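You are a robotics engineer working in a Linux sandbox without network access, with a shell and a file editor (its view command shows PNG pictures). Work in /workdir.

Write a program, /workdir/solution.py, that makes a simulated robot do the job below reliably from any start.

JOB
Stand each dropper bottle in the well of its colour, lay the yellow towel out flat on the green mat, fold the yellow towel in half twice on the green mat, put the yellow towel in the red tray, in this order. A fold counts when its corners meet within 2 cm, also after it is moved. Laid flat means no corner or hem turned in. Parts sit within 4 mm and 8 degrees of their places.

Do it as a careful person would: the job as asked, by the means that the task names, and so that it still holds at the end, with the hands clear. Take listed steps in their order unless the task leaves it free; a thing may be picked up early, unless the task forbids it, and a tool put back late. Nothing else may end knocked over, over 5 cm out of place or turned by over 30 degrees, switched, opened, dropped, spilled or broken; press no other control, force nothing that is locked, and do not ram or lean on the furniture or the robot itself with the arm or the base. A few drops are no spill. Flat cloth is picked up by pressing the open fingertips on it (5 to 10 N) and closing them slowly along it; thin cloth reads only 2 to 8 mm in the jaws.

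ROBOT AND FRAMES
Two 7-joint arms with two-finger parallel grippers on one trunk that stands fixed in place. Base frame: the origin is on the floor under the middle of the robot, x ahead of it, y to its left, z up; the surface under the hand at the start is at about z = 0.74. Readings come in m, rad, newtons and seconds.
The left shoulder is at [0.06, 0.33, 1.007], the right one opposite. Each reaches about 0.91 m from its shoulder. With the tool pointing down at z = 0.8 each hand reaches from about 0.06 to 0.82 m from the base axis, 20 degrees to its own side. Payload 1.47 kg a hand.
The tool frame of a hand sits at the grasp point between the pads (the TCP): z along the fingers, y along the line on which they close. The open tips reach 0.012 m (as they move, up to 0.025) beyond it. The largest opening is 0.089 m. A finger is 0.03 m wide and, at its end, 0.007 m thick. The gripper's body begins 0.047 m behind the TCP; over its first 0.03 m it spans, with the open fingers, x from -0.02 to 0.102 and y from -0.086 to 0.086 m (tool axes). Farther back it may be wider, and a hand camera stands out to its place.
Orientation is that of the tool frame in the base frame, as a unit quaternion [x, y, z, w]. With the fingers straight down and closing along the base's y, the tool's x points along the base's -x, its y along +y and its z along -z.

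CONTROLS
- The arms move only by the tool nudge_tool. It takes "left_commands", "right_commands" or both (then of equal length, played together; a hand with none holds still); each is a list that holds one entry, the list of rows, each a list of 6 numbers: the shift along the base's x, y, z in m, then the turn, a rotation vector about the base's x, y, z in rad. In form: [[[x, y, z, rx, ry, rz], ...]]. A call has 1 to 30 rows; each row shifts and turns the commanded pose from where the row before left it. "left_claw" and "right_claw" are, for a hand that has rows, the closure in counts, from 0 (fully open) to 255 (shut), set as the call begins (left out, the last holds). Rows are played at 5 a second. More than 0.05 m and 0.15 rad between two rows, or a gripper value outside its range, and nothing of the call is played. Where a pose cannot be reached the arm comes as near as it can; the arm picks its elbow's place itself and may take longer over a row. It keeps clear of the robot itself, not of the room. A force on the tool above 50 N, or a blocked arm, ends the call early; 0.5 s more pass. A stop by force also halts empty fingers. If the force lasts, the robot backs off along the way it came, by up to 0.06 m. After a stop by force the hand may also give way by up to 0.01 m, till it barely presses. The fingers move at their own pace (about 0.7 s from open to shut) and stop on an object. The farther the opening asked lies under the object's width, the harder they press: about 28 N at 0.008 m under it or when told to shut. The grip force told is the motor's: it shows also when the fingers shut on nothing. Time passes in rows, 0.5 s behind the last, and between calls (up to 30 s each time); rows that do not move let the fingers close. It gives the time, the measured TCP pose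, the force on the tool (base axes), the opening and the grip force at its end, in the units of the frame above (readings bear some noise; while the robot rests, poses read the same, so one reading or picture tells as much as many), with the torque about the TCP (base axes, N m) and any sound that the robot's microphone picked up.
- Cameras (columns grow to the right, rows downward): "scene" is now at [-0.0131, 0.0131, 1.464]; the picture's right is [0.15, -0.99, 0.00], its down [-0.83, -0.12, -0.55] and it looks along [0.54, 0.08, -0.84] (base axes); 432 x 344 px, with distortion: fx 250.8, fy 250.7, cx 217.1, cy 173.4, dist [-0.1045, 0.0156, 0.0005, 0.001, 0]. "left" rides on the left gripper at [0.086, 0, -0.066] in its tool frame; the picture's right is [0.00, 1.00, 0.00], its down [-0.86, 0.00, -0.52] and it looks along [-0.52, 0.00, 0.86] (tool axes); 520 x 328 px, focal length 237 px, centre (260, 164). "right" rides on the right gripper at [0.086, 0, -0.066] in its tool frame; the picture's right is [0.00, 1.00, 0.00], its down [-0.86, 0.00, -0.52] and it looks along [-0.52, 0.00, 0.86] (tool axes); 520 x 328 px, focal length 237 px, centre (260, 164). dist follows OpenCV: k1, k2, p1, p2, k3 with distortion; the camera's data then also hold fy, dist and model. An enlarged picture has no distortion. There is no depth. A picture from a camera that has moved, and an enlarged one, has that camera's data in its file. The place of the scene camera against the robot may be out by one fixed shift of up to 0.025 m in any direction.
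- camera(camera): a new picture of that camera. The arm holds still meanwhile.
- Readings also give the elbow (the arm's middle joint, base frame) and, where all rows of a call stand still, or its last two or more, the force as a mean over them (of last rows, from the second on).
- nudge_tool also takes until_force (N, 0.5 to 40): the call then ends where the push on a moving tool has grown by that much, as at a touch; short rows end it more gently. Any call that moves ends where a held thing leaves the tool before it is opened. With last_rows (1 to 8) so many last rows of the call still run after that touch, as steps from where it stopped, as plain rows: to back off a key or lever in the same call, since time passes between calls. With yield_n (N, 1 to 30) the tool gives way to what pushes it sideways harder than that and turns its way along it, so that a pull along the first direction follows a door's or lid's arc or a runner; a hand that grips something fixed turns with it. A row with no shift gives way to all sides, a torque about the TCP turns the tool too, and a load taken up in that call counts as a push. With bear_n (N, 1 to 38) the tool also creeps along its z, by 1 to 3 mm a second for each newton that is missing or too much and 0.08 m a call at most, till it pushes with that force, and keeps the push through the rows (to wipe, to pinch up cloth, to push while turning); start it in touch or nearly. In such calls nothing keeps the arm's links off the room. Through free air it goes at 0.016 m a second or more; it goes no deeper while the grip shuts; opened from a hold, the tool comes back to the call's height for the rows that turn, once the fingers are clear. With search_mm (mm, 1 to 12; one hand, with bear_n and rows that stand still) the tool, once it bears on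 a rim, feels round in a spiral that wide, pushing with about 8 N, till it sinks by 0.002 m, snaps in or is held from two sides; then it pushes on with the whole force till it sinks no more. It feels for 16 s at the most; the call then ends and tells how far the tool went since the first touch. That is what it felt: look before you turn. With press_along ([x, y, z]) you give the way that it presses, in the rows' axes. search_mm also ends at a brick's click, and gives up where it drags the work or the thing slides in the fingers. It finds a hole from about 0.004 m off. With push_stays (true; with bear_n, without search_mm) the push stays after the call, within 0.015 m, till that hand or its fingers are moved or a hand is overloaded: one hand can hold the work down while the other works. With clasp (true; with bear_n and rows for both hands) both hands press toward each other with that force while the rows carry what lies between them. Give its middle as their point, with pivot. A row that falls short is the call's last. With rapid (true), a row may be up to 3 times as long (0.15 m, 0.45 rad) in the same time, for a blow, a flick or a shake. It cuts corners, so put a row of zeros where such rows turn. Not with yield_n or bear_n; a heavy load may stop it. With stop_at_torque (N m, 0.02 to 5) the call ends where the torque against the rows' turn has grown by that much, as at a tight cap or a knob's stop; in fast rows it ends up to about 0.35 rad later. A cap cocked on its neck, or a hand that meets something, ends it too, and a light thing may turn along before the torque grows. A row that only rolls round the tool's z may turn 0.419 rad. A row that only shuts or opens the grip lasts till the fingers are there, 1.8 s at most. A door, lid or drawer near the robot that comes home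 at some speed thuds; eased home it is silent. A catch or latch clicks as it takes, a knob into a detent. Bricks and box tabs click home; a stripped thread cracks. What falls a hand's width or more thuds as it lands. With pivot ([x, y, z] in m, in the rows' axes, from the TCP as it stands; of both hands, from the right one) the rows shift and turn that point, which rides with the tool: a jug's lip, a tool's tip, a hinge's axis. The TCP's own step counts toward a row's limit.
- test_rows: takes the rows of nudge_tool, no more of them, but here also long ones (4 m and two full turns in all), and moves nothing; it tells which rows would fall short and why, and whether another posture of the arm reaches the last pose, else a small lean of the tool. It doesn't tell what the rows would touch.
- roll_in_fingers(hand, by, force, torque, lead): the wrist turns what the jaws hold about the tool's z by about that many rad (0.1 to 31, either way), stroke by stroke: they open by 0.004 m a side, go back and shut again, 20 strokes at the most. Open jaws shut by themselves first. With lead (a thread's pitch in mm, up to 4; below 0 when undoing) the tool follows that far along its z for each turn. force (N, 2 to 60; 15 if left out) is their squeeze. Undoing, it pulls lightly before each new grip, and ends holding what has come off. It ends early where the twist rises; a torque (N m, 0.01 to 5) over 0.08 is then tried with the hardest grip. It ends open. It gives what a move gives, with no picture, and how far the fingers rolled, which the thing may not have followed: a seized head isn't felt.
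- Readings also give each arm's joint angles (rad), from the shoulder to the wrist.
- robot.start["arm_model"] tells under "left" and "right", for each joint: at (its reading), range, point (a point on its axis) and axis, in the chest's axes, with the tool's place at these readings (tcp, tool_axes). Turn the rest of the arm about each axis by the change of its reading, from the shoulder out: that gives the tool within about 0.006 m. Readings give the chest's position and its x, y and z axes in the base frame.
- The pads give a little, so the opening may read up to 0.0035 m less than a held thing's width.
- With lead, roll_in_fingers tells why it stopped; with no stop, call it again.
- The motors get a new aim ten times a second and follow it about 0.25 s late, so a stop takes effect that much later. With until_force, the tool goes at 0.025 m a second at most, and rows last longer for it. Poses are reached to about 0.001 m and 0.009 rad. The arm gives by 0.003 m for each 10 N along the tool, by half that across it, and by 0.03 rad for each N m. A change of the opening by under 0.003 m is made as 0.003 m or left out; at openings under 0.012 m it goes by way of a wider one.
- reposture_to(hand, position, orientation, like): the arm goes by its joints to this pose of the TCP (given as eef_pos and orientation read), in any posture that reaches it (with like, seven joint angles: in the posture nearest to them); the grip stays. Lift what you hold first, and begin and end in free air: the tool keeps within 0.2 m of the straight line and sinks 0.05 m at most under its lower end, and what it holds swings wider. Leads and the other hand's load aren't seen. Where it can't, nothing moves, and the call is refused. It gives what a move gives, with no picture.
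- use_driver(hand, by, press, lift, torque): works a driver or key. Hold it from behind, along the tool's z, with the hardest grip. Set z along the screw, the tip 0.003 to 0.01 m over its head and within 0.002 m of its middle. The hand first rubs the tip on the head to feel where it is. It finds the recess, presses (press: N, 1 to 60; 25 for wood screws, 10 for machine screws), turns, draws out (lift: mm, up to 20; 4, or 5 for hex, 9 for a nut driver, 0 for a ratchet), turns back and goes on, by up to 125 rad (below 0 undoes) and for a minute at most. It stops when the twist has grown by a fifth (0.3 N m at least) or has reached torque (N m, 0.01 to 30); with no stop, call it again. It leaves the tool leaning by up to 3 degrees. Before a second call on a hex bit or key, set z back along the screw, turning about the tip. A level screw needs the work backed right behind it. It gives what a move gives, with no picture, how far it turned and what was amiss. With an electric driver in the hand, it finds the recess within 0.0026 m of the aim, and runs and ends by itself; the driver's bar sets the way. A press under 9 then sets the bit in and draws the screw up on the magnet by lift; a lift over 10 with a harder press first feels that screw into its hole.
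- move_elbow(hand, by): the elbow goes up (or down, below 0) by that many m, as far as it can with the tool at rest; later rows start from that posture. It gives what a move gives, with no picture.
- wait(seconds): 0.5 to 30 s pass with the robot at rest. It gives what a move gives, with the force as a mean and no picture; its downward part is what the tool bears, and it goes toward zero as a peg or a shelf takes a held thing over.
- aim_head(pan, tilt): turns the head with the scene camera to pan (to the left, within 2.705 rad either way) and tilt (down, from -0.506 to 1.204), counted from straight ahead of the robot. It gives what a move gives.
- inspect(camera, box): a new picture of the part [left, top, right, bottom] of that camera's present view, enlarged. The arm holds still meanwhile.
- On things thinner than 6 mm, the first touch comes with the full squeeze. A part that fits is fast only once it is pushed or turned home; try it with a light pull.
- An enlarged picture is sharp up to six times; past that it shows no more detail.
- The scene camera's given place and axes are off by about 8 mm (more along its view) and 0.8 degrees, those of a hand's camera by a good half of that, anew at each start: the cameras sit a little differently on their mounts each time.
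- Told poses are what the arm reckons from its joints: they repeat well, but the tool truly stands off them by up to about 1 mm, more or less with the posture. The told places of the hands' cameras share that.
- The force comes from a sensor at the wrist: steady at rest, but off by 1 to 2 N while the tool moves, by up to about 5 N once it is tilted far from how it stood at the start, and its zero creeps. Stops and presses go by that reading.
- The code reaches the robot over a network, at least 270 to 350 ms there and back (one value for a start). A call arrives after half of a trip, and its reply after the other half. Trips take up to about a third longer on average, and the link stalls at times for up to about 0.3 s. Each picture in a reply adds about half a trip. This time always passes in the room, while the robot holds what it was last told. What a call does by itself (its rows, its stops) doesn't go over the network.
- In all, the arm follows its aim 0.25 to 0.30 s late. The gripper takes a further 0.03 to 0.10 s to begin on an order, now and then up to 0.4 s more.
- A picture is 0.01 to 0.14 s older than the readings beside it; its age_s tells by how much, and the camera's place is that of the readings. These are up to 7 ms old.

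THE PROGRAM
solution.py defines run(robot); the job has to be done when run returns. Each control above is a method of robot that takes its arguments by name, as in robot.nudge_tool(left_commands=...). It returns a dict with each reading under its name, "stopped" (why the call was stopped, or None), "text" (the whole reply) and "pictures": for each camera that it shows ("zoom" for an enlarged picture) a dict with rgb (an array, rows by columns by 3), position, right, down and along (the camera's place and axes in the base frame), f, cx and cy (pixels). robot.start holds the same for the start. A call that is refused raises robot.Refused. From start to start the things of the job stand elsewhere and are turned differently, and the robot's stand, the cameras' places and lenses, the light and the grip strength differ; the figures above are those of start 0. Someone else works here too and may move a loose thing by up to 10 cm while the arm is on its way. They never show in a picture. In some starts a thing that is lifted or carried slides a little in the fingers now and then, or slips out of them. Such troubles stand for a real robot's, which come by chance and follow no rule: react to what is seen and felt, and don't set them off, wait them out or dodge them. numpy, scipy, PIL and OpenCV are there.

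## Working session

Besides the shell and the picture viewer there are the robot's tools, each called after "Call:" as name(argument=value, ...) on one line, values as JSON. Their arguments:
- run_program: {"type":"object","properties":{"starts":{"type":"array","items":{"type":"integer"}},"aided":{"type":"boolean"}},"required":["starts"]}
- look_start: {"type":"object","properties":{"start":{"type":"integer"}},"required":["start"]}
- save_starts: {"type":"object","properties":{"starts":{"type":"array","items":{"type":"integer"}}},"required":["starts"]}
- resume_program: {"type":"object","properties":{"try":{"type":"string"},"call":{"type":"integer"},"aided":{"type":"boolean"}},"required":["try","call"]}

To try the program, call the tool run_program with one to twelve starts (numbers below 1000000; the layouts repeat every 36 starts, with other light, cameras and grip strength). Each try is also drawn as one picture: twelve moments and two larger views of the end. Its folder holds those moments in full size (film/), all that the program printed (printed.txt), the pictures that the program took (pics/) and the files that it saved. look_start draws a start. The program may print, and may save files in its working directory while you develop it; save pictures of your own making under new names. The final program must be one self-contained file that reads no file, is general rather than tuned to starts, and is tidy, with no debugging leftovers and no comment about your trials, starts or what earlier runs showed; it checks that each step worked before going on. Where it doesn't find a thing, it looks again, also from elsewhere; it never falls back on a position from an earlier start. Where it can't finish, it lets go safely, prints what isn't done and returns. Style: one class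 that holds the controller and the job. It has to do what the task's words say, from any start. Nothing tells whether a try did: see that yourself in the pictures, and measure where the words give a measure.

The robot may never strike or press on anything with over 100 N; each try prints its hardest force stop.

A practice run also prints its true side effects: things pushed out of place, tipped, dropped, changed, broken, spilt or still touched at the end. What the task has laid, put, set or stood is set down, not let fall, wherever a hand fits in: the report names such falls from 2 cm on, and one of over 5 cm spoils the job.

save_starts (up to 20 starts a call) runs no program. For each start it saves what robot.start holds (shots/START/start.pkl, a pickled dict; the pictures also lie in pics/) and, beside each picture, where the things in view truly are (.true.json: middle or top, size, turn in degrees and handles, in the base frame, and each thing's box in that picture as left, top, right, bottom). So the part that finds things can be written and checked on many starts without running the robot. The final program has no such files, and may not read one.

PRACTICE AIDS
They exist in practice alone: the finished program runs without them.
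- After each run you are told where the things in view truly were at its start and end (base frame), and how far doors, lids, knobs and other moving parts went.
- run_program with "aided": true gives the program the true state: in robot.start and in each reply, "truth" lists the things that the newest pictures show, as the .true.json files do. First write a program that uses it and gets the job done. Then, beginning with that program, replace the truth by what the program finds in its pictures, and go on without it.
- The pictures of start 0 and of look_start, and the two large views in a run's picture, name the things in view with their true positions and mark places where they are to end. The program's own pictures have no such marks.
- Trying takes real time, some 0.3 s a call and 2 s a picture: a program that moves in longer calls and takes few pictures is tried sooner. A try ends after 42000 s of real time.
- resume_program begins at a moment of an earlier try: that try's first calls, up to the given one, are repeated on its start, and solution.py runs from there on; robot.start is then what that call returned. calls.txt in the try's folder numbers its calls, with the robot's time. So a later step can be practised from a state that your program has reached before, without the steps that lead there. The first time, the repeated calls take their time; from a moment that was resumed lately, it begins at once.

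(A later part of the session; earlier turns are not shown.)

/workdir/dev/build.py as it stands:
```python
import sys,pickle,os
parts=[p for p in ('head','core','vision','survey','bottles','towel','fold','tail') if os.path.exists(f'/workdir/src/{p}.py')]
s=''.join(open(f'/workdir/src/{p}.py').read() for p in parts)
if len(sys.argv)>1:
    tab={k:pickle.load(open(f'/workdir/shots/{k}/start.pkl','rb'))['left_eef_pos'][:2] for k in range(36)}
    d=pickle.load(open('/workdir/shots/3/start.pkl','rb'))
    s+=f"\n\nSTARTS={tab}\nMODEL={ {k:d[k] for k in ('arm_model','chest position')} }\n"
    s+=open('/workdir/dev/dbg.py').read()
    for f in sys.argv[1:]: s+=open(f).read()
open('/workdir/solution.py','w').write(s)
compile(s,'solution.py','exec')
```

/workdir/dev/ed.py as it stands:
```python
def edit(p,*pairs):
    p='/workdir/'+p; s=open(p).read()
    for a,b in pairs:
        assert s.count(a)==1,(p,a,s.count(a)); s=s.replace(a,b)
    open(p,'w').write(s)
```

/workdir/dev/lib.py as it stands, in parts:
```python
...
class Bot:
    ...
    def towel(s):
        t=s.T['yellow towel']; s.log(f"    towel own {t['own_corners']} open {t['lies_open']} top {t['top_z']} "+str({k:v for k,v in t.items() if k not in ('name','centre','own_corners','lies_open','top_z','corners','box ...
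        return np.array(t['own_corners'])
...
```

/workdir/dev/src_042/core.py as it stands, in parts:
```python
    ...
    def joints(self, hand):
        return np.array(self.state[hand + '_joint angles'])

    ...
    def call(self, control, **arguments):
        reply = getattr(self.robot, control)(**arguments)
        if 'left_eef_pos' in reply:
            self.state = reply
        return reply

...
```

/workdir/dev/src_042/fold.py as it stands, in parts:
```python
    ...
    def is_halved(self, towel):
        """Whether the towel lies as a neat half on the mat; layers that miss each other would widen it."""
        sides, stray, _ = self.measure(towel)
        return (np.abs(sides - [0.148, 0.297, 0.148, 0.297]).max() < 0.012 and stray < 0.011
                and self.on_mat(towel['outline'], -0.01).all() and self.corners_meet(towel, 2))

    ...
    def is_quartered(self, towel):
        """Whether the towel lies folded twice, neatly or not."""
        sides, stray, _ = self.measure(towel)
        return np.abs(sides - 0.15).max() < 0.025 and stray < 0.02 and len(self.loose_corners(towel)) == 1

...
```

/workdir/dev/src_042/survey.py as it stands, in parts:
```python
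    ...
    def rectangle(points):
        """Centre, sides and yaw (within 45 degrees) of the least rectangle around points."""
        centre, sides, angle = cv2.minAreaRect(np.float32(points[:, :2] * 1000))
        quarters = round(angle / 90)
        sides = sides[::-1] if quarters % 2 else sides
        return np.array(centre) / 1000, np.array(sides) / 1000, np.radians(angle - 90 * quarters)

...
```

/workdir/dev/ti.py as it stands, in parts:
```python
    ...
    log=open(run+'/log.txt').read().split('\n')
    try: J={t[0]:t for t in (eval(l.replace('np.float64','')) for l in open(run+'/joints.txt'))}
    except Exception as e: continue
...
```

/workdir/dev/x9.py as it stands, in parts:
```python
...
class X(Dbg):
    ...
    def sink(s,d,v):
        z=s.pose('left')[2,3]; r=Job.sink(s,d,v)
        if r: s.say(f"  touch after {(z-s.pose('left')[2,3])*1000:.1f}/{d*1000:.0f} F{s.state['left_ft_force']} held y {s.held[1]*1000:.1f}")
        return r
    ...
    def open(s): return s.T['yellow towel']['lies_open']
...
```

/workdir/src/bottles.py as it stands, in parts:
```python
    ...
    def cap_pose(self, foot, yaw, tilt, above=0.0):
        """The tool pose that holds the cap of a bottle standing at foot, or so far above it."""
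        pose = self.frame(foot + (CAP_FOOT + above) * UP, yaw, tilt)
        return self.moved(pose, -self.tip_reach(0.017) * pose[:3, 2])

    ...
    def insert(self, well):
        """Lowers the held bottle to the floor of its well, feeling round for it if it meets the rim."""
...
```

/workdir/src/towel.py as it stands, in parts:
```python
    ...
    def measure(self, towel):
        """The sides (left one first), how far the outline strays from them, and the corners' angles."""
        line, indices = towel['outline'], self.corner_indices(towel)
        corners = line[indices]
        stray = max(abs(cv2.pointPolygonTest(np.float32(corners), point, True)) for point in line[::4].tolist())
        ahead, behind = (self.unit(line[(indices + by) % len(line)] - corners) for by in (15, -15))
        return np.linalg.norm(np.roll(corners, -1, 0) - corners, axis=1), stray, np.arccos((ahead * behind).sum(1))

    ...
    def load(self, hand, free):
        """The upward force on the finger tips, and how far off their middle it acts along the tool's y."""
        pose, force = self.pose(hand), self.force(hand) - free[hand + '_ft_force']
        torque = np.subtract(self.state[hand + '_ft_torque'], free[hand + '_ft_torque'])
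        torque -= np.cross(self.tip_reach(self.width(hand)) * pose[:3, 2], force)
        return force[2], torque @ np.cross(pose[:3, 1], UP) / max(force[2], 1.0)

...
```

```bash
cd /workdir; python3 - <<'EOF'
import sys; sys.path.insert(0,'dev')
from ed import edit
edit('src/fold.py',("""        sides, stray, _ = self.measure(towel)
        return (np.abs(sides - [0.148, 0.297, 0.148, 0.297]).max() < 0.012 and stray < 0.011
""","""        sides = self.rectangle(towel['outline'])[1]
        return (np.abs(sides - [0.151, 0.302]).max() < 0.009 and towel['area'] > 0.935 * sides.prod()
"""),("np.abs(sides - 0.15).max() < 0.025 and stray < 0.02 and","np.abs(sides - 0.145).max() < 0.03 and stray < 0.022 and"))
import glob,pickle,numpy as np
last=None
for f in sorted(glob.glob('runs/042_start0/d*.pkl')):
    d=pickle.load(open(f,'rb')); T=d['truth']
    cur=[np.round(T[k]['centre'],3).tolist() for k in ('bottle stand','yellow dropper bottle','black dropper bottle') if k in T]
    if cur!=last: print(d['n'],cur); last=cur
from numpy import array
for n,c,o,kw in (eval(l.replace('np.float64','')) for l in open('runs/042_start0/joints.txt')):
    p=o['left_eef_pos']
    if p[1]>0.2 and p[2]<0.9 and p[0]>0.42: print(n,c[:5],p,o['left_ft_force'],o['left_width'])
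EOF
cat src/core.py | sed -n '1,400p'
```

```text
36 [[0.58, 0.35, 0.767], [0.45, 0.289, 0.778], [0.363, 0.297, 0.778]]
81 [[0.58, 0.35, 0.767], [0.476, 0.281, 0.753], [0.393, 0.326, 0.753]]
235 [[0.578, 0.352, 0.767], [0.462, 0.286, 0.752], [0.393, 0.326, 0.753]]
140 nudge [0.5933, 0.2015, 0.762] [-0.3, -2.5, 3.1] 0.0855
141 nudge [0.5929, 0.2023, 0.8006] [0.1, -0.2, 0.5] 0.0851
142 nudge [0.5927, 0.2027, 0.8795] [0.0, -0.2, 0.3] 0.0851
195 repos [0.4948, 0.2451, 0.8388] [0.5, -0.8, -0.3] 0.0502
196 nudge [0.4943, 0.246, 0.8389] [0.6, -0.6, -0.4] 0.0502
197 nudge [0.494, 0.2459, 0.7911] [0.5, -0.6, -0.4] 0.0502
198 nudge [0.4975, 0.2453, 0.7752] [2.2, -0.6, 9.1] 0.0513
199 nudge [0.4971, 0.245, 0.774] [1.9, -1.2, 7.8] 0.0513
200 nudge [0.4974, 0.2444, 0.7726] [1.7, -0.5, 8.6] 0.0517
201 nudge [0.4955, 0.244, 0.7721] [-0.7, -2.6, 8.5] 0.0513
202 nudge [0.4988, 0.2418, 0.7754] [4.8, -3.2, 9.4] 0.0262
203 nudge [0.4955, 0.2445, 0.7714] [-0.7, -1.3, 9.6] 0.0
204 nudge [0.4939, 0.2464, 0.7968] [0.6, -0.7, -0.7] 0.0
205 nudge [0.4943, 0.2449, 0.7919] [0.4, -0.4, -0.6] 0.0638
206 nudge [0.4974, 0.2441, 0.7706] [2.1, -0.6, 7.2] 0.0654
207 nudge [0.4975, 0.244, 0.7694] [2.7, -0.8, 8.6] 0.0657
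208 nudge [0.4951, 0.2438, 0.7672] [-1.0, -1.3, 8.2] 0.0654
209 nudge [0.4957, 0.244, 0.7667] [-1.1, -2.1, 9.0] 0.0654
210 nudge [0.4957, 0.2425, 0.7715] [-0.7, -2.7, 8.8] 0.0327
211 nudge [0.498, 0.2437, 0.772] [1.6, -0.7, 11.8] 0.0076
212 nudge [0.4914, 0.2352, 0.8657] [0.5, -0.5, -0.7] 0.0027
216 nudge [0.5758, 0.2034, 0.7983] [0.9, -0.5, -0.7] 0.0027
217 nudge [0.5359, 0.2022, 0.7757] [0.4, -1.5, 0.6] 0.0027
218 nudge [0.536, 0.2015, 0.7744] [-1.0, -0.9, 5.7] 0.0027
219 nudge [0.542, 0.2019, 0.7724] [-0.7, -0.7, 2.2] 0.016
220 nudge [0.5491, 0.202, 0.7718] [-1.7, -1.0, 4.6] 0.0304
221 nudge [0.5557, 0.2022, 0.7706] [-1.6, -0.3, 4.7] 0.0441
222 nudge [0.563, 0.2023, 0.7683] [-1.6, -0.3, 5.4] 0.0585
223 nudge [0.5695, 0.2025, 0.7653] [-1.6, -0.3, 5.1] 0.0726
224 nudge [0.5772, 0.2021, 0.7618] [-0.7, -0.3, 6.5] 0.0847
225 nudge [0.596, 0.2056, 0.7614] [-2.0, -1.5, 5.2] 0.0847
226 nudge [0.5969, 0.2063, 0.7928] [0.4, -0.7, -1.0] 0.0866
227 nudge [0.596, 0.2052, 0.8014] [0.6, -0.6, -0.7] 0.0866
228 nudge [0.5956, 0.2054, 0.8805] [0.4, -0.6, -0.8] 0.0866
250 repos [0.4575, 0.2007, 0.8451] [-0.5, 0.0, -0.4] 0.0
252 nudge [0.457, 0.2002, 0.7878] [-0.4, 0.1, -0.4] 0.0429
256 nudge [0.7355, 0.2075, 0.8951] [-0.4, 0.2, -0.9] 0.0027
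257 nudge [0.4814, 0.2064, 0.775] [-0.5, 0.1, -0.2] 0.0027
258 nudge [0.4818, 0.2065, 0.7751] [-0.6, 0.1, -0.3] 0.03
259 nudge [0.446, 0.2065, 0.8045] [-0.5, 0.3, -0.5] 0.03
260 nudge [0.4411, 0.2468, 0.8754] [-0.4, 0.2, -0.4] 0.03

    # ------------------------------------------------------------------ poses

    @staticmethod
    def frame(place, yaw=0.0, tilt=0.0):
        """Tool pointing down, its camera side towards yaw, its fingers tilted that way."""
        pose = np.eye(4)
        pose[:3, :3] = Rotation.from_euler('ZYX', [yaw, -tilt, np.pi]).as_matrix()
        pose[:3, 3] = place
        return pose

    @staticmethod
    def moved(pose, shift=(0, 0, 0), turn=(0, 0, 0), to=None):
        """The pose shifted (or put at a place) and turned about the base's axes."""
        new = pose.copy()
        new[:3, :3] = Rotation.from_rotvec(turn).as_matrix() @ pose[:3, :3]
        new[:3, 3] = (pose[:3, 3] if to is None else np.asarray(to)) + shift
        return new

    @staticmethod
    def step(a, b):
        """Shift and rotation vector from pose(s) a to pose(s) b."""
        turn = Rotation.from_matrix(b[..., :3, :3] @ np.swapaxes(a[..., :3, :3], -1, -2))
        return np.concatenate([b[..., :3, 3] - a[..., :3, 3], turn.as_rotvec()], -1)

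    @staticmethod
    def unit(vector):
        return vector / (np.linalg.norm(vector, axis=-1, keepdims=True) + 1e-12)

    @staticmethod
    def heading(vector):
        return np.arctan2(vector[1], vector[0])

    @staticmethod
    def towards(angle):
        return np.array([np.cos(angle), np.sin(angle)])

    @staticmethod
    def wrapped(angle):
        return (angle + np.pi) % (2 * np.pi) - np.pi

    def beyond(self, points, centre, yaw, half):
        """How far points lie outside a level rectangle, along each of its two axes."""
        axes = np.array([self.towards(yaw), self.towards(yaw + np.pi / 2)])
        return np.abs((points[..., :2] - centre[:2]) @ axes.T) - half

    @staticmethod
    def tip_reach(opening):
        """How far the finger tips stand beyond the TCP."""
        return 0.025 - 0.013 * (opening / JAW_SPAN) ** 3

    def pose(self, hand):
        pose = np.eye(4)
        pose[:3, :3] = Rotation.from_quat(self.state[hand + '_orientation']).as_matrix()
        pose[:3, 3] = self.state[hand + '_eef_pos']
        return pose

    def joints(self, hand):
        return np.array(self.state[hand + '_joint angles'])

    def width(self, hand):
        return self.state[hand + '_width']

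    def force(self, hand):
        return np.array(self.state[hand + '_ft_force'])

    # ------------------------------------------------------------- kinematics

    def read_model(self, hand):
        start = self.robot.start
        model = {key: np.array(value, float) for key, value in start['arm_model'][hand].items()}
        model['point'] += start['chest position']
        model['tcp'] += start['chest position']
        model['axis'] = self.unit(model['axis'])
        model['tool_axes'] = Rotation.from_matrix(model['tool_axes'].T).as_matrix()
        return model

    def forward(self, hand, q):
        """Joint points, joint axes and tool poses for a stack of postures."""
        model = self.model[hand]
        turn, shift = np.tile(np.eye(3), (len(q), 1, 1)), np.zeros((len(q), 3))
        points, axes = np.zeros((2, len(q), 7, 3))
        for j in range(7):
            points[:, j] = turn @ model['point'][j] + shift
            axes[:, j] = turn @ model['axis'][j]
            spin = Rotation.from_rotvec(axes[:, j] * (q[:, [j]] - model['at'][j])).as_matrix()
            turn = spin @ turn
            shift = np.einsum('nij,nj->ni', spin, shift - points[:, j]) + points[:, j]
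        tool = np.tile(np.eye(4), (len(q), 1, 1))
        tool[:, :3, :3] = turn @ model['tool_axes']
        tool[:, :3, 3] = turn @ model['tcp'] + shift
        return points, axes, tool

    @staticmethod
    def slopes(points, axes, tool):
        """How the tool's pose changes with each joint."""
        return np.concatenate([np.cross(axes, tool[:, None, :3, 3] - points), axes], 2) * POSE_SCALE

    def agility(self, hand, q):
        """How far postures are from those in which the tool cannot move every way."""
        slope = self.slopes(*self.forward(hand, q.reshape(-1, 7)))
        return np.sqrt(np.abs(np.linalg.eigvalsh(slope.transpose(0, 2, 1) @ slope)[:, 0])).reshape(q.shape[:-1])

    def inverse(self, hand, q, poses, swivel=None, rounds=3):
        """Postures near q for the poses, and the misses. Swivel swings the elbow inwards."""
        low, high = self.model[hand]['range'].T
        for _ in range(rounds):
            points, axes, tool = self.forward(hand, q)
            error = self.step(tool, poses) * POSE_SCALE
            miss = np.linalg.norm(error, axis=1)
            slope = self.slopes(points, axes, tool)
            if swivel is not None:
                line = self.unit(points[:, 4] - points[:, 0])
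                inward = self.unit(np.cross(line, UP)) * SIDE[hand]
                upward = np.cross(inward, line) * SIDE[hand]
                a, b = (((points[:, 3] - points[:, 0]) * v).sum(1, keepdims=True) for v in (inward, upward))
                across = (inward * b - upward * a) / (a * a + b * b)
                swing = (np.cross(axes, points[:, [3]] - points) * across[:, None]).sum(2, keepdims=True)
                swing[:, 3:] = 0
                slope = np.concatenate([slope, 0.1 * swing], 2)
                error = np.c_[error, 0.1 * (swivel - np.arctan2(a, b)[:, 0])]
            normal = slope.transpose(0, 2, 1) @ slope + 1e-4 * np.eye(error.shape[1])
            change = (slope @ np.linalg.solve(normal, error[..., None]))[..., 0]
            change *= np.minimum(1, 0.4 / (np.abs(change).max(1, keepdims=True) + 1e-9))
            q = np.clip(q + change, low, high)
        return q, miss

    def follow(self, hand, q, paths, parts=6):
        """The postures an arm runs through along straight paths, and its worst miss."""
        trail, worst = [q], np.zeros(len(q))
        for k in range(paths.shape[1] - 1):
            step = self.step(paths[:, k], paths[:, k + 1])
            for share in np.arange(1, parts + 1) / parts:
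                poses = paths[:, k].copy()
                poses[:, :3, 3] += share * step[:, :3]
                poses[:, :3, :3] = Rotation.from_rotvec(share * step[:, 3:]).as_matrix() @ poses[:, :3, :3]
                q, miss = self.inverse(hand, q, poses, rounds=4)
                worst = np.maximum(worst, miss)
                trail.append(q)
        return np.stack(trail, 1), worst

    def balls(self, hand, q):
        """Balls (x, y, z, radius) around an arm: base to forearm, wrist, then hand."""
        points, axes, tool = self.forward(hand, q.reshape(-1, 7))
        shoulder, elbow, wrist, flange = (points[:, j] for j in (0, 3, 4, 6))
        hub, bulge, back, cheek = (SIDE[hand] * axes[:, j] for j in (1, 3, 4, 5))
        arm = [(shoulder - 0.2 * UP, 0.065), (shoulder - 0.1 * UP, 0.065), (shoulder, 0.065),
               (shoulder + 0.055 * hub, 0.06), ((shoulder + elbow) / 2, 0.06), (elbow, 0.06),
               (elbow + 0.08 * bulge, 0.062), (wrist + 0.27 * back + 0.055 * bulge, 0.062),
               (wrist + 0.17 * back, 0.055), (wrist + 0.08 * back + 0.04 * cheek, 0.045),
               (wrist + 0.055 * cheek, 0.05), (wrist, 0.05), (flange - 0.11 * tool[:, :3, 2], 0.045),
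               (flange - 0.04 * tool[:, :3, 2], 0.045)]
        arm += [(tool[:, :3, :3] @ ball[:3] + tool[:, :3, 3], ball[3]) for ball in HAND_BALLS]
        balls = np.stack([np.c_[centre, np.full(len(centre), radius)] for centre, radius in arm], 1)
        return balls.reshape(q.shape[:-1] + balls.shape[1:])

    @staticmethod
    def gap(a, b):
        """The least distance between two sets of balls."""
        a, b = a[..., :, None, :], b[..., None, :, :]
        return (np.linalg.norm(a[..., :3] - b[..., :3], axis=-1) - a[..., 3] - b[..., 3]).min((-1, -2))

    def arm_room(self, left, right):
        """The least room between the two arms; elbows and forearms need more than hands."""
        return min(self.gap(left, right).min(), self.gap(left[..., 4:10, :], right[..., 4:10, :]).min() / 2 - 0.003)

    @staticmethod
    def squeeze(room, least, easy):
        """A cost that is zero with easy room, one with the least, and prohibitive below."""
        return np.clip((easy - room) / (easy - least), 0, None) ** 2 + 100 * (room < least)

    def strain(self, hand, q, balls):
        """The cost of postures for being near joint limits, the room or the robot itself."""
        low, high = self.model[hand]['range'].T
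        centres, radii = balls[..., :3], balls[..., 3]
        cost = self.squeeze(np.minimum(q - low, high - q).min(-1), 0.15, 0.75)
        cost += self.squeeze(q[..., 3], 0.6, 0.9)
        cost += self.squeeze(self.gap(balls[..., :5, :], balls[..., 9:, :]), 0.005, 0.04)
        mast = np.linalg.norm(centres[..., :2] - [-0.04, 0], axis=-1) - radii - 0.05
        cost += self.squeeze(mast.min(-1), 0.0, 0.03)
        cost += self.squeeze((centres[..., 4:, 2] - radii[..., 4:]).min(-1) - self.table_z, 0.003, 0.01)
        cost += self.squeeze(self.wall_y - (centres[..., 1] + radii).max(-1), 0.004, 0.035)
        cost += self.squeeze(self.elbow_room(balls), 0.012, 0.08)
        for *rectangle, height in self.boxes.values():
            outside = np.concatenate([self.beyond(centres, *rectangle), centres[..., 2:] - self.table_z - height], -1)
            cost += self.squeeze((np.linalg.norm(np.maximum(outside, 0), axis=-1) - radii).min(-1), 0.002, 0.015)
        return cost

    def elbow_room(self, balls):
        """How far an elbow stays from the wall; it swings unforeseeably once over the shoulder."""
        limit = min(self.wall_y, self.model['left']['point'][0, 1] + 0.17)
        return limit - (balls[..., 5:9, 1] + balls[..., 5:9, 3]).max(-1)

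    def in_reach(self, hand, pose):
        """The pose, its tool tipped away from the shoulder as far as the reach demands."""
        shoulder = self.model[hand]['point'][0]
        axis = self.unit(np.cross(pose[:3, 3] - shoulder, UP))
        for angle in np.arange(0, 1.4, 0.05):
            tipped = self.moved(pose, turn=axis * angle)
            along = tipped[:3, 2]
            span = tipped[:3, 3] - 0.247 * along - shoulder
            if np.hypot(span @ along, np.linalg.norm(np.cross(span, along)) - 0.076) < 0.615:
                break
        return tipped

    # --------------------------------------------------------------- planning

    def rate(self, hand, paths, costs):
        """Rates each path from several postures; the first of each is the one rows lead to."""
        paths, now = np.array(paths), self.joints(hand)
        count = len(paths)
        lead = np.stack([np.tile(self.pose(hand), (count, 1, 1)), paths[:, 0]], 1)
        by_rows, miss = self.follow(hand, np.tile(now, (count, 1)), lead, parts=10)
        entries, misses = [by_rows], [miss]
        swivels = (-0.3, 0.0, 0.35, 0.7, 1.05) if hand == 'left' else (-0.4, 0.0, 0.5)
        for swivel, bend in product(swivels, (-1, 1)):
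            seed = np.array([1.4 * bend * np.sign(swivel), 0.6 * bend, -1.4 * bend * np.sign(swivel), 1.9, 0, 1.3, 0])
            q, miss = self.inverse(hand, np.tile(seed, (count, 1)), paths[:, 0], swivel, rounds=18)
            entries.append(now + np.linspace(0, 1, 11)[:, None] * (q - now)[:, None])
            misses.append(miss)
        entry, miss = np.concatenate(entries), np.concatenate(misses)
        index = np.tile(np.arange(count), len(entries))
        by_joints = np.arange(len(index)) >= count
        keep = miss < 0.002
        entry, index, by_joints = entry[keep], index[keep], by_joints[keep]
        if not len(index):
            return []
        trail, miss = self.follow(hand, entry[:, -1], paths[index])
        balls, entry_balls = self.balls(hand, trail), self.balls(hand, entry)
        on_entry = self.strain(hand, entry, entry_balls)
        heights = entry_balls[:, :, -len(HAND_BALLS), 2] - self.table_z - 0.045
        ends = heights[:, [0, -1]].min(1)
        sags = heights.min(1) < np.clip(self.clutter + 0.015, ends - 0.045, ends - 0.01)
        stiff = np.minimum(self.agility(hand, trail).min(1), self.agility(hand, entry[:, 1:]).min(1) + by_joints)
        cost = (np.asarray(costs)[index] + self.strain(hand, trail, balls).max(1) + 100 * (miss > 0.002)
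                + 0.3 * np.maximum(on_entry.max(1) - on_entry[:, 0], 0) + 30 * sags + 2 * self.squeeze(stiff, 0.018, 0.045)
                + 0.15 * by_joints + 0.02 * np.abs(entry[:, -1] - now).sum(1))
        return [dict(index=index[k], path=paths[index[k]], posture=entry[k, -1], by_joints=by_joints[k],
                     cost=cost[k], balls=balls[k], entry=entry_balls[k]) for k in np.argsort(cost)[:60]]

    def plan(self, choices):
        """Picks for each hand one of its (paths, costs), clear of the other arm; None if none is."""
        rated = {hand: [option for option in self.rate(hand, *choices[hand]) if option['cost'] < 25]
                 for hand in choices}
        now = {hand: self.balls(hand, self.joints(hand)[None]) for hand in HANDS}
        tightest = min(0.004, self.arm_room(*now.values()) - 0.003)
        best, least = None, 25.0
        for options in product(*rated.values()):
            plan = dict(zip(rated, options))
            cost = sum(option['cost'] for option in options)
            if cost >= least:
                continue
            left, right = (plan.get(hand) or dict(entry=now[hand], balls=now[hand]) for hand in HANDS)
            cost += self.squeeze(self.arm_room(left['balls'], right['balls']), 0.004, 0.04)
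            if cost >= least:
                continue
            left_first = min(self.arm_room(left['entry'], right['entry'][:1]), self.arm_room(left['entry'][-1:], right['entry']))
            right_first = min(self.arm_room(left['entry'][:1], right['entry']), self.arm_room(left['entry'], right['entry'][-1:]))
            cost += 0.3 * self.squeeze(max(left_first, right_first), tightest, 0.04)
            if cost < least:
                order = HANDS if left_first > right_first else HANDS[::-1]
                best, least = {hand: plan[hand] for hand in order if hand in plan}, cost
        return best

    def enter(self, plan, opening=None):
        """Brings the hands to the first poses of a plan, in the planned postures."""
        for hand, option in plan.items():
            first = option['path'][0]
            if option['by_joints']:
                if opening is not None and opening < self.width(hand) - 0.01:
                    self.stay([hand], opening=opening)
                if not self.reposture(hand, first, option['posture']) and (len(plan) > 1 or self.state['stopped']):
                    return False
            if not self.move({hand: [first]}, opening=opening):
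                return False
        return True

    def travel(self, hand, poses, costs=None, opening=None):
        """Takes a free hand to the easiest of the poses."""
        plan = self.plan({hand: ([[pose] for pose in poses], costs or [0.0] * len(poses))})
        return plan is not None and self.enter(plan, opening)

    # ----------------------------------------------------------------- motion

    def call(self, control, **arguments):
        reply = getattr(self.robot, control)(**arguments)
        if 'left_eef_pos' in reply:
            self.state = reply
        return reply

    def reposture(self, hand, pose, posture):
        try:
            self.call('reposture_to', hand=hand, position=pose[:3, 3].tolist(), like=posture.tolist(),
                      orientation=Rotation.from_matrix(pose[:3, :3]).as_quat().tolist())
        except self.robot.Refused:
            return False
        return not self.state['stopped']

    def play(self, rows, opening=None, **options):
        """Plays rows for one or both hands; False if a call was cut short."""
        for first in range(0, len(next(iter(rows.values()))), 30):
            arguments = dict(options)
            for hand in rows:
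                arguments[hand + '_commands'] = [np.asarray(rows[hand][first:first + 30], float).tolist()]
                if opening is not None:
                    arguments[hand + '_claw'] = int(np.clip(round(255 * (1 - opening / JAW_SPAN)), 0, 255))
            reply = self.call('nudge_tool', **arguments)
            if reply['stopped'] or 'out of reach' in reply['text']:
                return False
        return True

    def shun_wall(self, path):
        """Swings the left elbow inwards first where a path would take it close to the wall."""
        pose, posture, steps = self.pose('left'), self.joints('left')[None], []
        while len(steps) < 14:
            trail, _ = self.follow('left', posture, np.array([[pose, *path]]))
            if self.elbow_room(self.balls('left', trail)).min() > (0.025 if steps else 0.005):
                for posture in steps if pose[2, 3] < self.table_z + 0.22 or self.holds_bottle() else steps[-1:]:
                    self.reposture('left', pose, posture)
                return
            posture = self.inverse('left', self.inverse('left', posture, pose[None], 1.2, rounds=1)[0], pose[None])[0]
            steps.append(posture[0])

    def move(self, paths, speed=0.24, settle=0, **options):
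        """Moves the hands together in straight lines through their poses."""
        if ('left' in paths and not self.holds_bottle()
                and max(self.pose('left')[2, 3], paths['left'][-1][2, 3]) > self.table_z + 0.1):
            self.shun_wall(paths['left'])
        steps = {hand: self.step(np.array([self.pose(hand), *path[:-1]]), np.array(path))
                 for hand, path in paths.items()}
        stack = np.array(list(steps.values()))
        counts = np.maximum(np.linalg.norm(stack[..., :3], axis=-1) / (0.2 * speed),
                            np.linalg.norm(stack[..., 3:], axis=-1) / 0.14).max(0)
        counts = np.maximum(np.ceil(counts), 1).astype(int)
        rows = {hand: np.r_[np.repeat(step / counts[:, None], counts, 0), np.zeros((settle, 6))]
                for hand, step in steps.items()}
        return self.play(rows, **options)

    def leave(self, paths, speed=0.1):
        """Moves hands away from what they have let go of, also where its leaving ends a call."""
        for k in range(len(next(iter(paths.values())))):
            leg = {hand: path[k:k + 1] for hand, path in paths.items()}
            if not self.move(leg, speed) and 'left the tool' in self.state['text']:
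                self.move(leg, speed)

    def shift(self, hands, by, **options):
        return self.move({hand: [self.moved(self.pose(hand), by)] for hand in hands}, **options)

    def stay(self, hands, rows=1, **options):
        return self.play({hand: np.zeros((rows, 6)) for hand in hands}, **options)

    def park(self, hand):
        """Lifts a free hand and takes it to its own side, out of the other's way."""
        self.rise([hand])
        place = np.array([0.33, 0.3 if hand == 'left' else -0.4, 1.08])
        if np.linalg.norm(self.pose(hand)[:3, 3] - place) > 0.02:
            self.travel(hand, [self.frame(place, yaw) for yaw in (0.0, -0.6, 0.6)], [0.0, 0.1, 0.1])

    def rise(self, hands, height=0.2):
        low = [hand for hand in hands if self.pose(hand)[2, 3] < self.table_z + height - 0.01]
        if low:
            tops = {hand: self.moved(self.pose(hand), to=[*self.pose(hand)[:2, 3], self.table_z + height])
                    for hand in low}
            self.move({hand: [self.in_reach(hand, top)] for hand, top in tops.items()})

    def unfold_arms(self):
        """Swings the left elbow away from the wall, then turns both hands' cameras outwards."""
        self.shun_wall([self.moved(self.pose('left'), [0, 0.02, 0])])
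        self.park('right')
        self.park('left')
```

```bash
cd /workdir; python3 dev/build.py; python3 - <<'EOF'
import ast,re,collections
s=open('/workdir/solution.py').read(); t=ast.parse(s)
words=collections.Counter(re.findall(r'[A-Za-z_][A-Za-z_0-9]*',s))
for n in ast.walk(t):
    if isinstance(n,ast.FunctionDef):
        if words[n.name]<2 and n.name not in('run','__init__'): print('unused def',n.name)
        st={x.id for x in ast.walk(n) if isinstance(x,ast.Name) and isinstance(x.ctx,ast.Store)}|{a.arg for a in n.args.args}
        ld={x.id for x in ast.walk(n) if isinstance(x,ast.Name) and isinstance(x.ctx,ast.Load)}
        u=st-ld-{'_'}
        if u: print('unused in',n.name,u)
for n in t.body:
    if isinstance(n,ast.Assign):
        for x in ast.walk(n.targets[0]):
            if isinstance(x,ast.Name) and words[x.id]<2: print('unused const',x.id)
    if isinstance(n,(ast.Import,ast.ImportFrom)):
        for a in n.names:
            if words[a.asname or a.name]<2: print('unused import',a.name)
cls=[n for n in t.body if isinstance(n,ast.ClassDef)][0]
defs={f.name for f in cls.body if isinstance(f,ast.FunctionDef)}
stored={x.attr for x in ast.walk(cls) if isinstance(x,ast.Attribute) and isinstance(x.value,ast.Name) and x.value.id=='self' and isinstance(x.ctx,ast.Store)}
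loaded={x.attr for x in ast.walk(cls) if isinstance(x,ast.Attribute) and isinstance(x.value,ast.Name) and x.value.id=='self' and isinstance(x.ctx,ast.Load)}
print('undefined',loaded-stored-defs,'never read',stored-loaded)
print(len(s.split('\n')),'lines; >120:',sum(len(l)>120 for l in s.split('\n')))
for i,l in enumerate(s.split('\n')):
    if len(l)>120: print(len(l),l.strip())
EOF
```

```text
unused in shape {'self'}
unused in work_finger {'load'}
undefined set() never read set()
2012 lines; >120: 34
125 in ((0.05, 0.01), (0.054, 0.0086), (0.058, 0.0086), (0.062, 0.0086), (0.069, 0.0035), (0.072, 0.0032), (0.075, 0.003)))])
123 + 0.3 * np.maximum(on_entry.max(1) - on_entry[:, 0], 0) + 30 * sags + 2 * self.squeeze(stiff, 0.018, 0.045)
129 left_first = min(self.arm_room(left['entry'], right['entry'][:1]), self.arm_room(left['entry'][-1:], right['entry']))
130 right_first = min(self.arm_room(left['entry'][:1], right['entry']), self.arm_room(left['entry'], right['entry'][-1:]))
127 wood = np.hstack([np.where(self.in_sight(picture, points), self.ratio(self.sample(picture, points), RED, BLUE), np.nan)
129 unlike = 0 if self.well_colours is None else np.linalg.norm(tones - self.tones(self.well_colours[well]), axis=-1)
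121 values = minimize(misfit, values, (gap,), 'Nelder-Mead', options=dict(initial_simplex=simplex, xatol=2e-5)).x
125 places = places[~self.at_stand(places, 0.008) & (places[:, 1] < self.wall_y - 0.008) & (places[:, 0] > self.front_x)]
130 picture = self.enlarge('left', np.array(list(product((-0.05, 0.05), (-0.05, 0.05), (0,)))) + [[ring], [self.held_foot()]])
127 fit = self.ring_fit(picture, self.wells()[near] + shifts, reach / 8) + self.ring_fit(picture, ring + shifts, reach / 8)
127 for (cost, grip, opening), spot, yaw in product(self.side_grips(well, aims, by_ends), self.free_spots()[:3], yaws):
126 aims = product(np.radians(np.arange(-180, 180, 30)), (-0.3, 0, 0.3, 0.6, 0.9), (0, 0.3, -0.3, 0.5, -0.5, 0.65, -0.65))
123 costs.append(self.squeeze(self.hand_room(poses, 0, well).min(), 0.001, 0.006) + np.arccos(-start[2, 2])
127 pictures.append(self.enlarge('left', self.stand + 1.7 * (self.wells() - self.stand) + [[0 * UP], [0.06 * UP]]))
121 warmth, redness, yellowness = (self.ratio(colours, *pair) for pair in ((RED, BLUE), (RED, GREEN), (GREEN, BLUE)))
124 return dict(mask=mask, origin=origin[:2], height=origin[2], outline=origin[:2] + line / 1000, area=mask.sum() / 1e6,
123 return towel['area'] > 0.967 * TOWEL_SIDE ** 2 and sides.min() > 0.28 and stray < 0.0125 and angles.max() < 2.5
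132 cover = np.min([self.covers(towel, places[:, None] + pad[:, None] * across + side * (PINCH / 2 + 0.004) * along).mean(1)
142 6 * max(0.7 - cover[best], 0) + (1.5 + 3 * (towel['area'] > 0.06)) * (swing != best_swing) + 1.5 * abs(tilt)))
122 steps = {hand: np.tile(np.r_[shifts[hand] if shifts else (0, 0), 0, 0, 0, 0] / rows, (rows, 1)) for hand in hands}
129 paths = {hand: [self.moved(pose, [0, SIDE[hand] * (apart / 2 - wide), 0]) for pose in paths[hand]] for hand in HANDS}
123 score *= np.interp(apart, [0.07, 0.09, 0.27, 0.31, 0.33], [0, 0.5, 1, 1, 0.25 if towel['area'] > 0.035 else 1])
122 self.used = [np.array([self.pose(hand)[:2, 3] + [-0.05 * way, 0.013 * SIDE[hand]] for hand in HANDS])]
131 places = corner + runs[:, None, None] * self.towards(inward - np.pi / 4) + runs[:, None] * self.towards(inward + np.pi / 4)
128 self.swatches = [self.swatch(towel, corner, self.heading(corners.mean(0) - corner), 0.004, 0.075) for corner in corners]
132 best, place = likeness, corner + self.towards(turned + np.radians([45, -45])) @ np.subtract(cell, 30) / 1000
132 return [(self.pinch_pose(end - out * (0.016 - 0.008 * np.sign(lean)), self.heading(flip * out), -flip * lean, CREASE_PINCH),
126 choices[hand] = ([[self.moved(grip, 0.08 * UP), grip, *self.lay_path(hand, grip, crease, centre, way, 0.2, 0.008)]
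133 if plan and not (self.enter(plan, CREASE_PINCH) and self.pinch({hand: plan[hand]['path'][1] for hand in HANDS}, CREASE_PINCH)
128 choices[hand] = ([path + self.lay_path(hand, path[-1], crease + draw[:2], centre, way, 0.165, shifts[-1][2] - 0.015)
131 and self.move({'right': right[2:4]}, speed=0.08) and self.take_ridge(left[4:6]) and self.lay_fold(plan, 0.05)):
124 grips = [self.pinch_pose(spine + (0.002 - inset) * out, self.heading(flip * along), lean * np.sign(flip * along[0]),
121 """Lifts the folded towel's spine and draws it a little way over the mat, which pulls all its layers straight."""
123 """Plans to pinch the spine and to draw the towel in over the tray's rim; also gives the way out from the spine."""
```

```bash
cd /workdir; sed -n '/def aim_at_fallen/,$p' src/bottles.py
```

```text
    def aim_at_fallen(self, well):
        """The exact foot and axis of a lying bottle, seen from above; None if it is not there."""
        foot, axis = self.fallen[well]
        middle = foot + BOTTLE_HEIGHT / 2 * axis
        if not self.look_at('left', middle, 0.26, (0, 0.6, 1.2), (SIGHT, 0.55, 0.1, 0.8)):
            return None
        picture = self.enlarge('left', middle + np.array(list(product((-0.065, 0.065), (-0.065, 0.065), (0,)))))
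        for reach, turns in ((0.026, np.arange(48) * np.pi / 24), (0.004, np.linspace(-0.12, 0.12, 13))):
            places, found = self.grid(middle, reach, reach / 16, 0).reshape(-1, 3), []
            for turned in self.level_axes(self.heading(axis) + turns):
                feet = self.bottles_at(places, turned)
                fits = self.bottle_fit(picture, feet, turned)
                edges = self.edge_fit(picture, feet, turned, BOTTLE_PROFILE, reach / 30 + 0.0005)
                score = np.sqrt(fits[:, well]) * edges ** 2
                k = score.argmax()
                found.append((score[k], fits[[k]], edges[k], places[k], feet[k], turned))
            _, fits, edge, middle, foot, axis = max(found, key=lambda entry: entry[0])
        return (foot, axis) if self.is_bottle(well, fits, 0.07 if edge > 0.39 else 0.2) else None

    def low_pose(self, place, yaw, tilt, opening, roll=0.0):
        """The tool pose whose finger tips all but touch the table at a place."""
        pose = self.frame([*place[:2], self.ground(place) + 0.0015], yaw, tilt)
        pose = self.moved(pose, turn=roll * pose[:3, 0])
        return self.moved(pose, np.abs(pose[2, :2]) @ [0.015, 0.007] * UP - self.tip_reach(opening) * pose[:3, 2])

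    def side_grips(self, well, aims, by_ends):
        """The roomiest grips (cost, pose, opening) on a lying bottle, by its flanks or its ends, out of some aims."""
        foot, axis = self.fallen[well]
        if by_ends:
            width, opening = BOTTLE_HEIGHT, JAW_SPAN
            places = [(foot + width / 2 * axis + aside * np.cross(axis, UP), 60 * abs(aside))
                      for aside in (0, 0.004, -0.004, 0.008, -0.008)]
        else:
            width, opening = 2 * BOTTLE_RADIUS, 0.04
            places = [(foot + along * axis, 30 * abs(along - 0.026)) for along in (0.026, 0.036, 0.016, 0.008)]
        costs, poses = zip(*((cost + abs(tilt) + 3 * abs(np.sin(2 * turn)),
                              self.low_pose(place, self.heading(-axis) + turn, tilt, width))
                             for (place, cost), (turn, tilt) in product(places, aims)))
        costs += self.squeeze(self.hand_room(poses, opening, well), 0.001, 0.005)
        return [(costs[k], poses[k], opening) for k in np.argsort(costs)[:30] if costs[k] < 25]

    def fallen_plan(self, well):
        """Plans to stand a lying bottle on the mat, or else to lay it there for a better grip."""
        foot, axis = self.fallen[well]
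        tilts = (0, 0.2, -0.2, 0.35, -0.35, 0.45, -0.45, 0.6, -0.6, 0.8, 1.0)
        for upright, by_ends, aims in (
                (True, False, [(0.0, 0.9), (np.pi, -0.6)]),
                (False, False, list(product(np.radians([0, 15, -15, 180, 165, -165]), tilts))),
                (False, True, list(product(np.radians([90, -90]), tilts[:-2])))):
            options, costs = [], []
            yaws = np.radians(np.arange(-180, 180, 45) if upright else (180, 135, -135))
            for (cost, grip, opening), spot, yaw in product(self.side_grips(well, aims, by_ends), self.free_spots()[:3], yaws):
                swing = (Rotation.from_rotvec((yaw - self.heading(axis)) * UP)
                         * Rotation.from_rotvec(upright * np.pi / 2 * np.cross(axis, UP)))
                new_axis = UP if upright else self.level_axes([yaw])[0]
                rest = self.bottles_at(spot, new_axis)
                down = self.moved(grip, turn=swing.as_rotvec(), to=rest + swing.apply(grip[:3, 3] - foot))
                options.append(([self.moved(grip, 0.15 * UP), grip, self.moved(grip, 0.15 * UP),
                                 self.moved(down, 0.15 * UP), down], opening, rest, new_axis))
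                costs.append(cost + 0.3 * np.cos(yaw) + 3 * abs(spot[0] - 0.55))
            plan = options and self.plan({'left': ([option[0] for option in options], costs)})
            if plan:
                return plan, *options[plan['left']['index']]
        return None

    def push_plan(self, well):
        """Plans to push a lying bottle a little way with the shut fingers, best towards the open table."""
        foot, axis = self.fallen[well]
        middle = foot + BOTTLE_HEIGHT / 2 * axis
        goal = np.array([self.mat[0] - 0.08, np.clip(middle[1], self.mat[1] + 0.05, self.mat[1] + 0.3), middle[2]])
        aims = product(np.radians(np.arange(-180, 180, 30)), (-0.3, 0, 0.3, 0.6, 0.9), (0, 0.3, -0.3, 0.5, -0.5, 0.65, -0.65))
        hands = np.array([self.low_pose(middle, yaw, tilt, 0, roll) for yaw, tilt, roll in aims])
        paths, costs = [], []
        for way in (*self.level_axes(self.stand_yaw + np.arange(4) * np.pi / 2), axis, -axis):
            ahead = middle + (0.045 + 0.026 * abs(way @ axis)) * way
            if self.at_stand(ahead, 0) or ahead[1] > self.wall_y or ahead[0] < self.front_x + 0.05:
                continue
            runs = np.linspace(-0.03, 0.06, 4) - BOTTLE_RADIUS - 0.026 * abs(way @ axis)
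            for aside in (0, 0.006, -0.006, 0.012, -0.012):
                shifts = runs[:, None] * way + aside * np.cross(way, UP)
                starts = hands.copy()
                starts[:, :3, 3] += shifts[0]
                for start in starts[self.hand_room(starts, 0, None) > 0.001]:
                    poses = [self.moved(start, shift - shifts[0]) for shift in shifts]
                    paths.append([self.moved(start, 0.15 * UP), start, poses[-1], self.moved(poses[-1], 0.15 * UP)])
                    costs.append(self.squeeze(self.hand_room(poses, 0, well).min(), 0.001, 0.006) + np.arccos(-start[2, 2])
                                 + 60 * abs(aside) + 4 * (1 - way @ self.unit(goal - middle)))
        best = [k for k in np.argsort(costs)[:200] if costs[k] < 25]
        return best and self.plan({'left': ([paths[k] for k in best], np.take(costs, best))})

    def push_bottle(self, well, plan):
        path, (foot, axis) = plan['left']['path'], self.fallen[well]
        if not (self.enter(plan, 0) and self.move({'left': [self.moved(path[1], 0.03 * UP)]}, speed=0.1)):
            return False
        if not self.sink(0.03, 0.025):
            self.move({'left': path[2:3]}, speed=0.025, until_force=6)
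            self.fallen[well] = foot + 0.06 * self.unit((path[2] - path[1])[:3, 3]), axis
        self.leave({'left': [self.moved(self.pose('left'), 0.15 * UP)]})
        return True

    def right_bottle(self, well):
        """Takes a fallen bottle to the mat, or pushes it nearer; False if that fails."""
        found, (foot, axis) = self.aim_at_fallen(well), self.fallen.pop(well)
        if not found:
            self.refuted.append((foot + BOTTLE_HEIGHT / 2 * axis, True))
            return False
        self.fallen[well] = found
        planned = self.fallen_plan(well)
        if not planned:
            plan = self.push_plan(well)
            return self.push_bottle(well, plan) if plan else bool(self.feet)
        plan, path, opening, rest, axis = planned
        del self.fallen[well]
        if not (self.enter(plan, opening) and self.move({'left': [self.moved(path[1], 0.035 * UP)]}, speed=0.1)):
            return False
        self.sink(0.035, 0.02)
        self.stay(['left'], opening=opening - 0.025)
        self.held = (found[0] - path[1][:3, 3]) @ path[1][:3, :3]
        arrived = self.holds_bottle() and self.move({'left': [*path[2:4], self.moved(path[4], 0.012 * UP)]}, 0.15, 1)
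        if self.holds_bottle():
            self.sink(self.pose('left')[2, 3] - path[4][2, 3] + 0.008, 0.012)
        self.release_bottle(well)
        if arrived and axis[2]:
            self.feet[well] = rest
        elif arrived:
            self.fallen[well] = rest, axis
        return arrived

    def turn_of(self, well):
        """Bottles between stand and wall go first, the wells on that side last: both keep room for the hand there."""
        x, y, _ = self.feet[well] - self.stand
        return WELLS[well] @ [0.6, 1, 0] - (x > -STAND_HALF[0] - 0.02 and y > 0)

    def next_bottle(self):
        """Takes up a fallen bottle or else racks a standing one; False if none is left or it fails."""
        handy = [well for well in self.fallen if self.fallen_plan(well) or self.push_plan(well)]
        for well in [] if handy else sorted(self.feet, key=self.turn_of):
            plan = self.bottle_plan(well)
            if plan:
                return self.rack_bottle(well, plan)
        return bool(self.fallen) and self.right_bottle(min(handy or self.fallen))

    def feel_for_bottle(self, well):
        """Whether the fingers find the cap of a bottle that stands in a well."""
        grips = [self.cap_pose(self.seats()[well], yaw, tilt) for yaw, tilt in product((0, 0.7, -0.7), (0, 0.25, 0.5))]
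        costs = self.squeeze(self.hand_room(grips, CAP_OPENING, well), 0.0015, 0.005)
        plan = self.plan({'left': ([[self.moved(grip, 0.09 * UP), grip] for grip in grips], costs)})
        if not (plan and self.enter(plan, CAP_OPENING) and self.shift(['left'], -0.05 * UP, speed=0.1)):
            return False
        if not self.sink(0.04, 0.025):
            self.stay(['left'], opening=0.01)
        found = 0.014 < self.width('left') < 0.02
        self.release_bottle(well)
        return found

    def filled_wells(self):
        """The wells over which the top of a bottle of their colour is seen."""
        pictures = []
        for yaws in ((0.0, 0.3), (1.0, 0.7, 1.3)):
            if self.look_at('left', self.stand + 0.08 * UP, 0.26, yaws, (0.45, SIGHT, 0.6, 0.8)):
                pictures.append(self.enlarge('left', self.stand + 1.7 * (self.wells() - self.stand) + [[0 * UP], [0.06 * UP]]))
        filled = set()
        for (well, seat), picture in product(enumerate(self.seats()), pictures):
            feet = self.grid(seat, 0.004, 0.0005, seat[2]).reshape(-1, 3)
            fit = self.edge_fit(picture, feet, UP, BOTTLE_TOP)
            skin = self.sample(picture, self.on_bottles(picture, feet[[fit.argmax()]], UP, BOTTLE_SKIN[1:]), 'tones')
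            if fit.max() > 1.3 * np.median(fit) and self.mismatch(np.median(skin, 1))[0, well] < 0.45:
                filled.add(well)
        return filled

    def rack_bottles(self):
        """Stands all bottles in their wells, looking anew whenever something fails."""
        wells = set(range(len(WELLS)))
        for attempt in range(16):
            if not self.survey_stand():
                return False
            if self.racked == wells:
                self.racked = self.filled_wells()
                self.racked |= set(filter(self.feel_for_bottle, wells - self.racked))
            if self.racked == wells:
                return True
            self.survey_bottles(sorted(wells - self.racked), attempt > 0)
            if not self.feet and not self.fallen:
                self.racked |= set(filter(self.feel_for_bottle, wells - self.racked))
                self.refuted = []
            for _ in range(len(wells) + 6):
                if not self.next_bottle():
                    break
            self.held = None
            self.rise(['left'])
        return False
```

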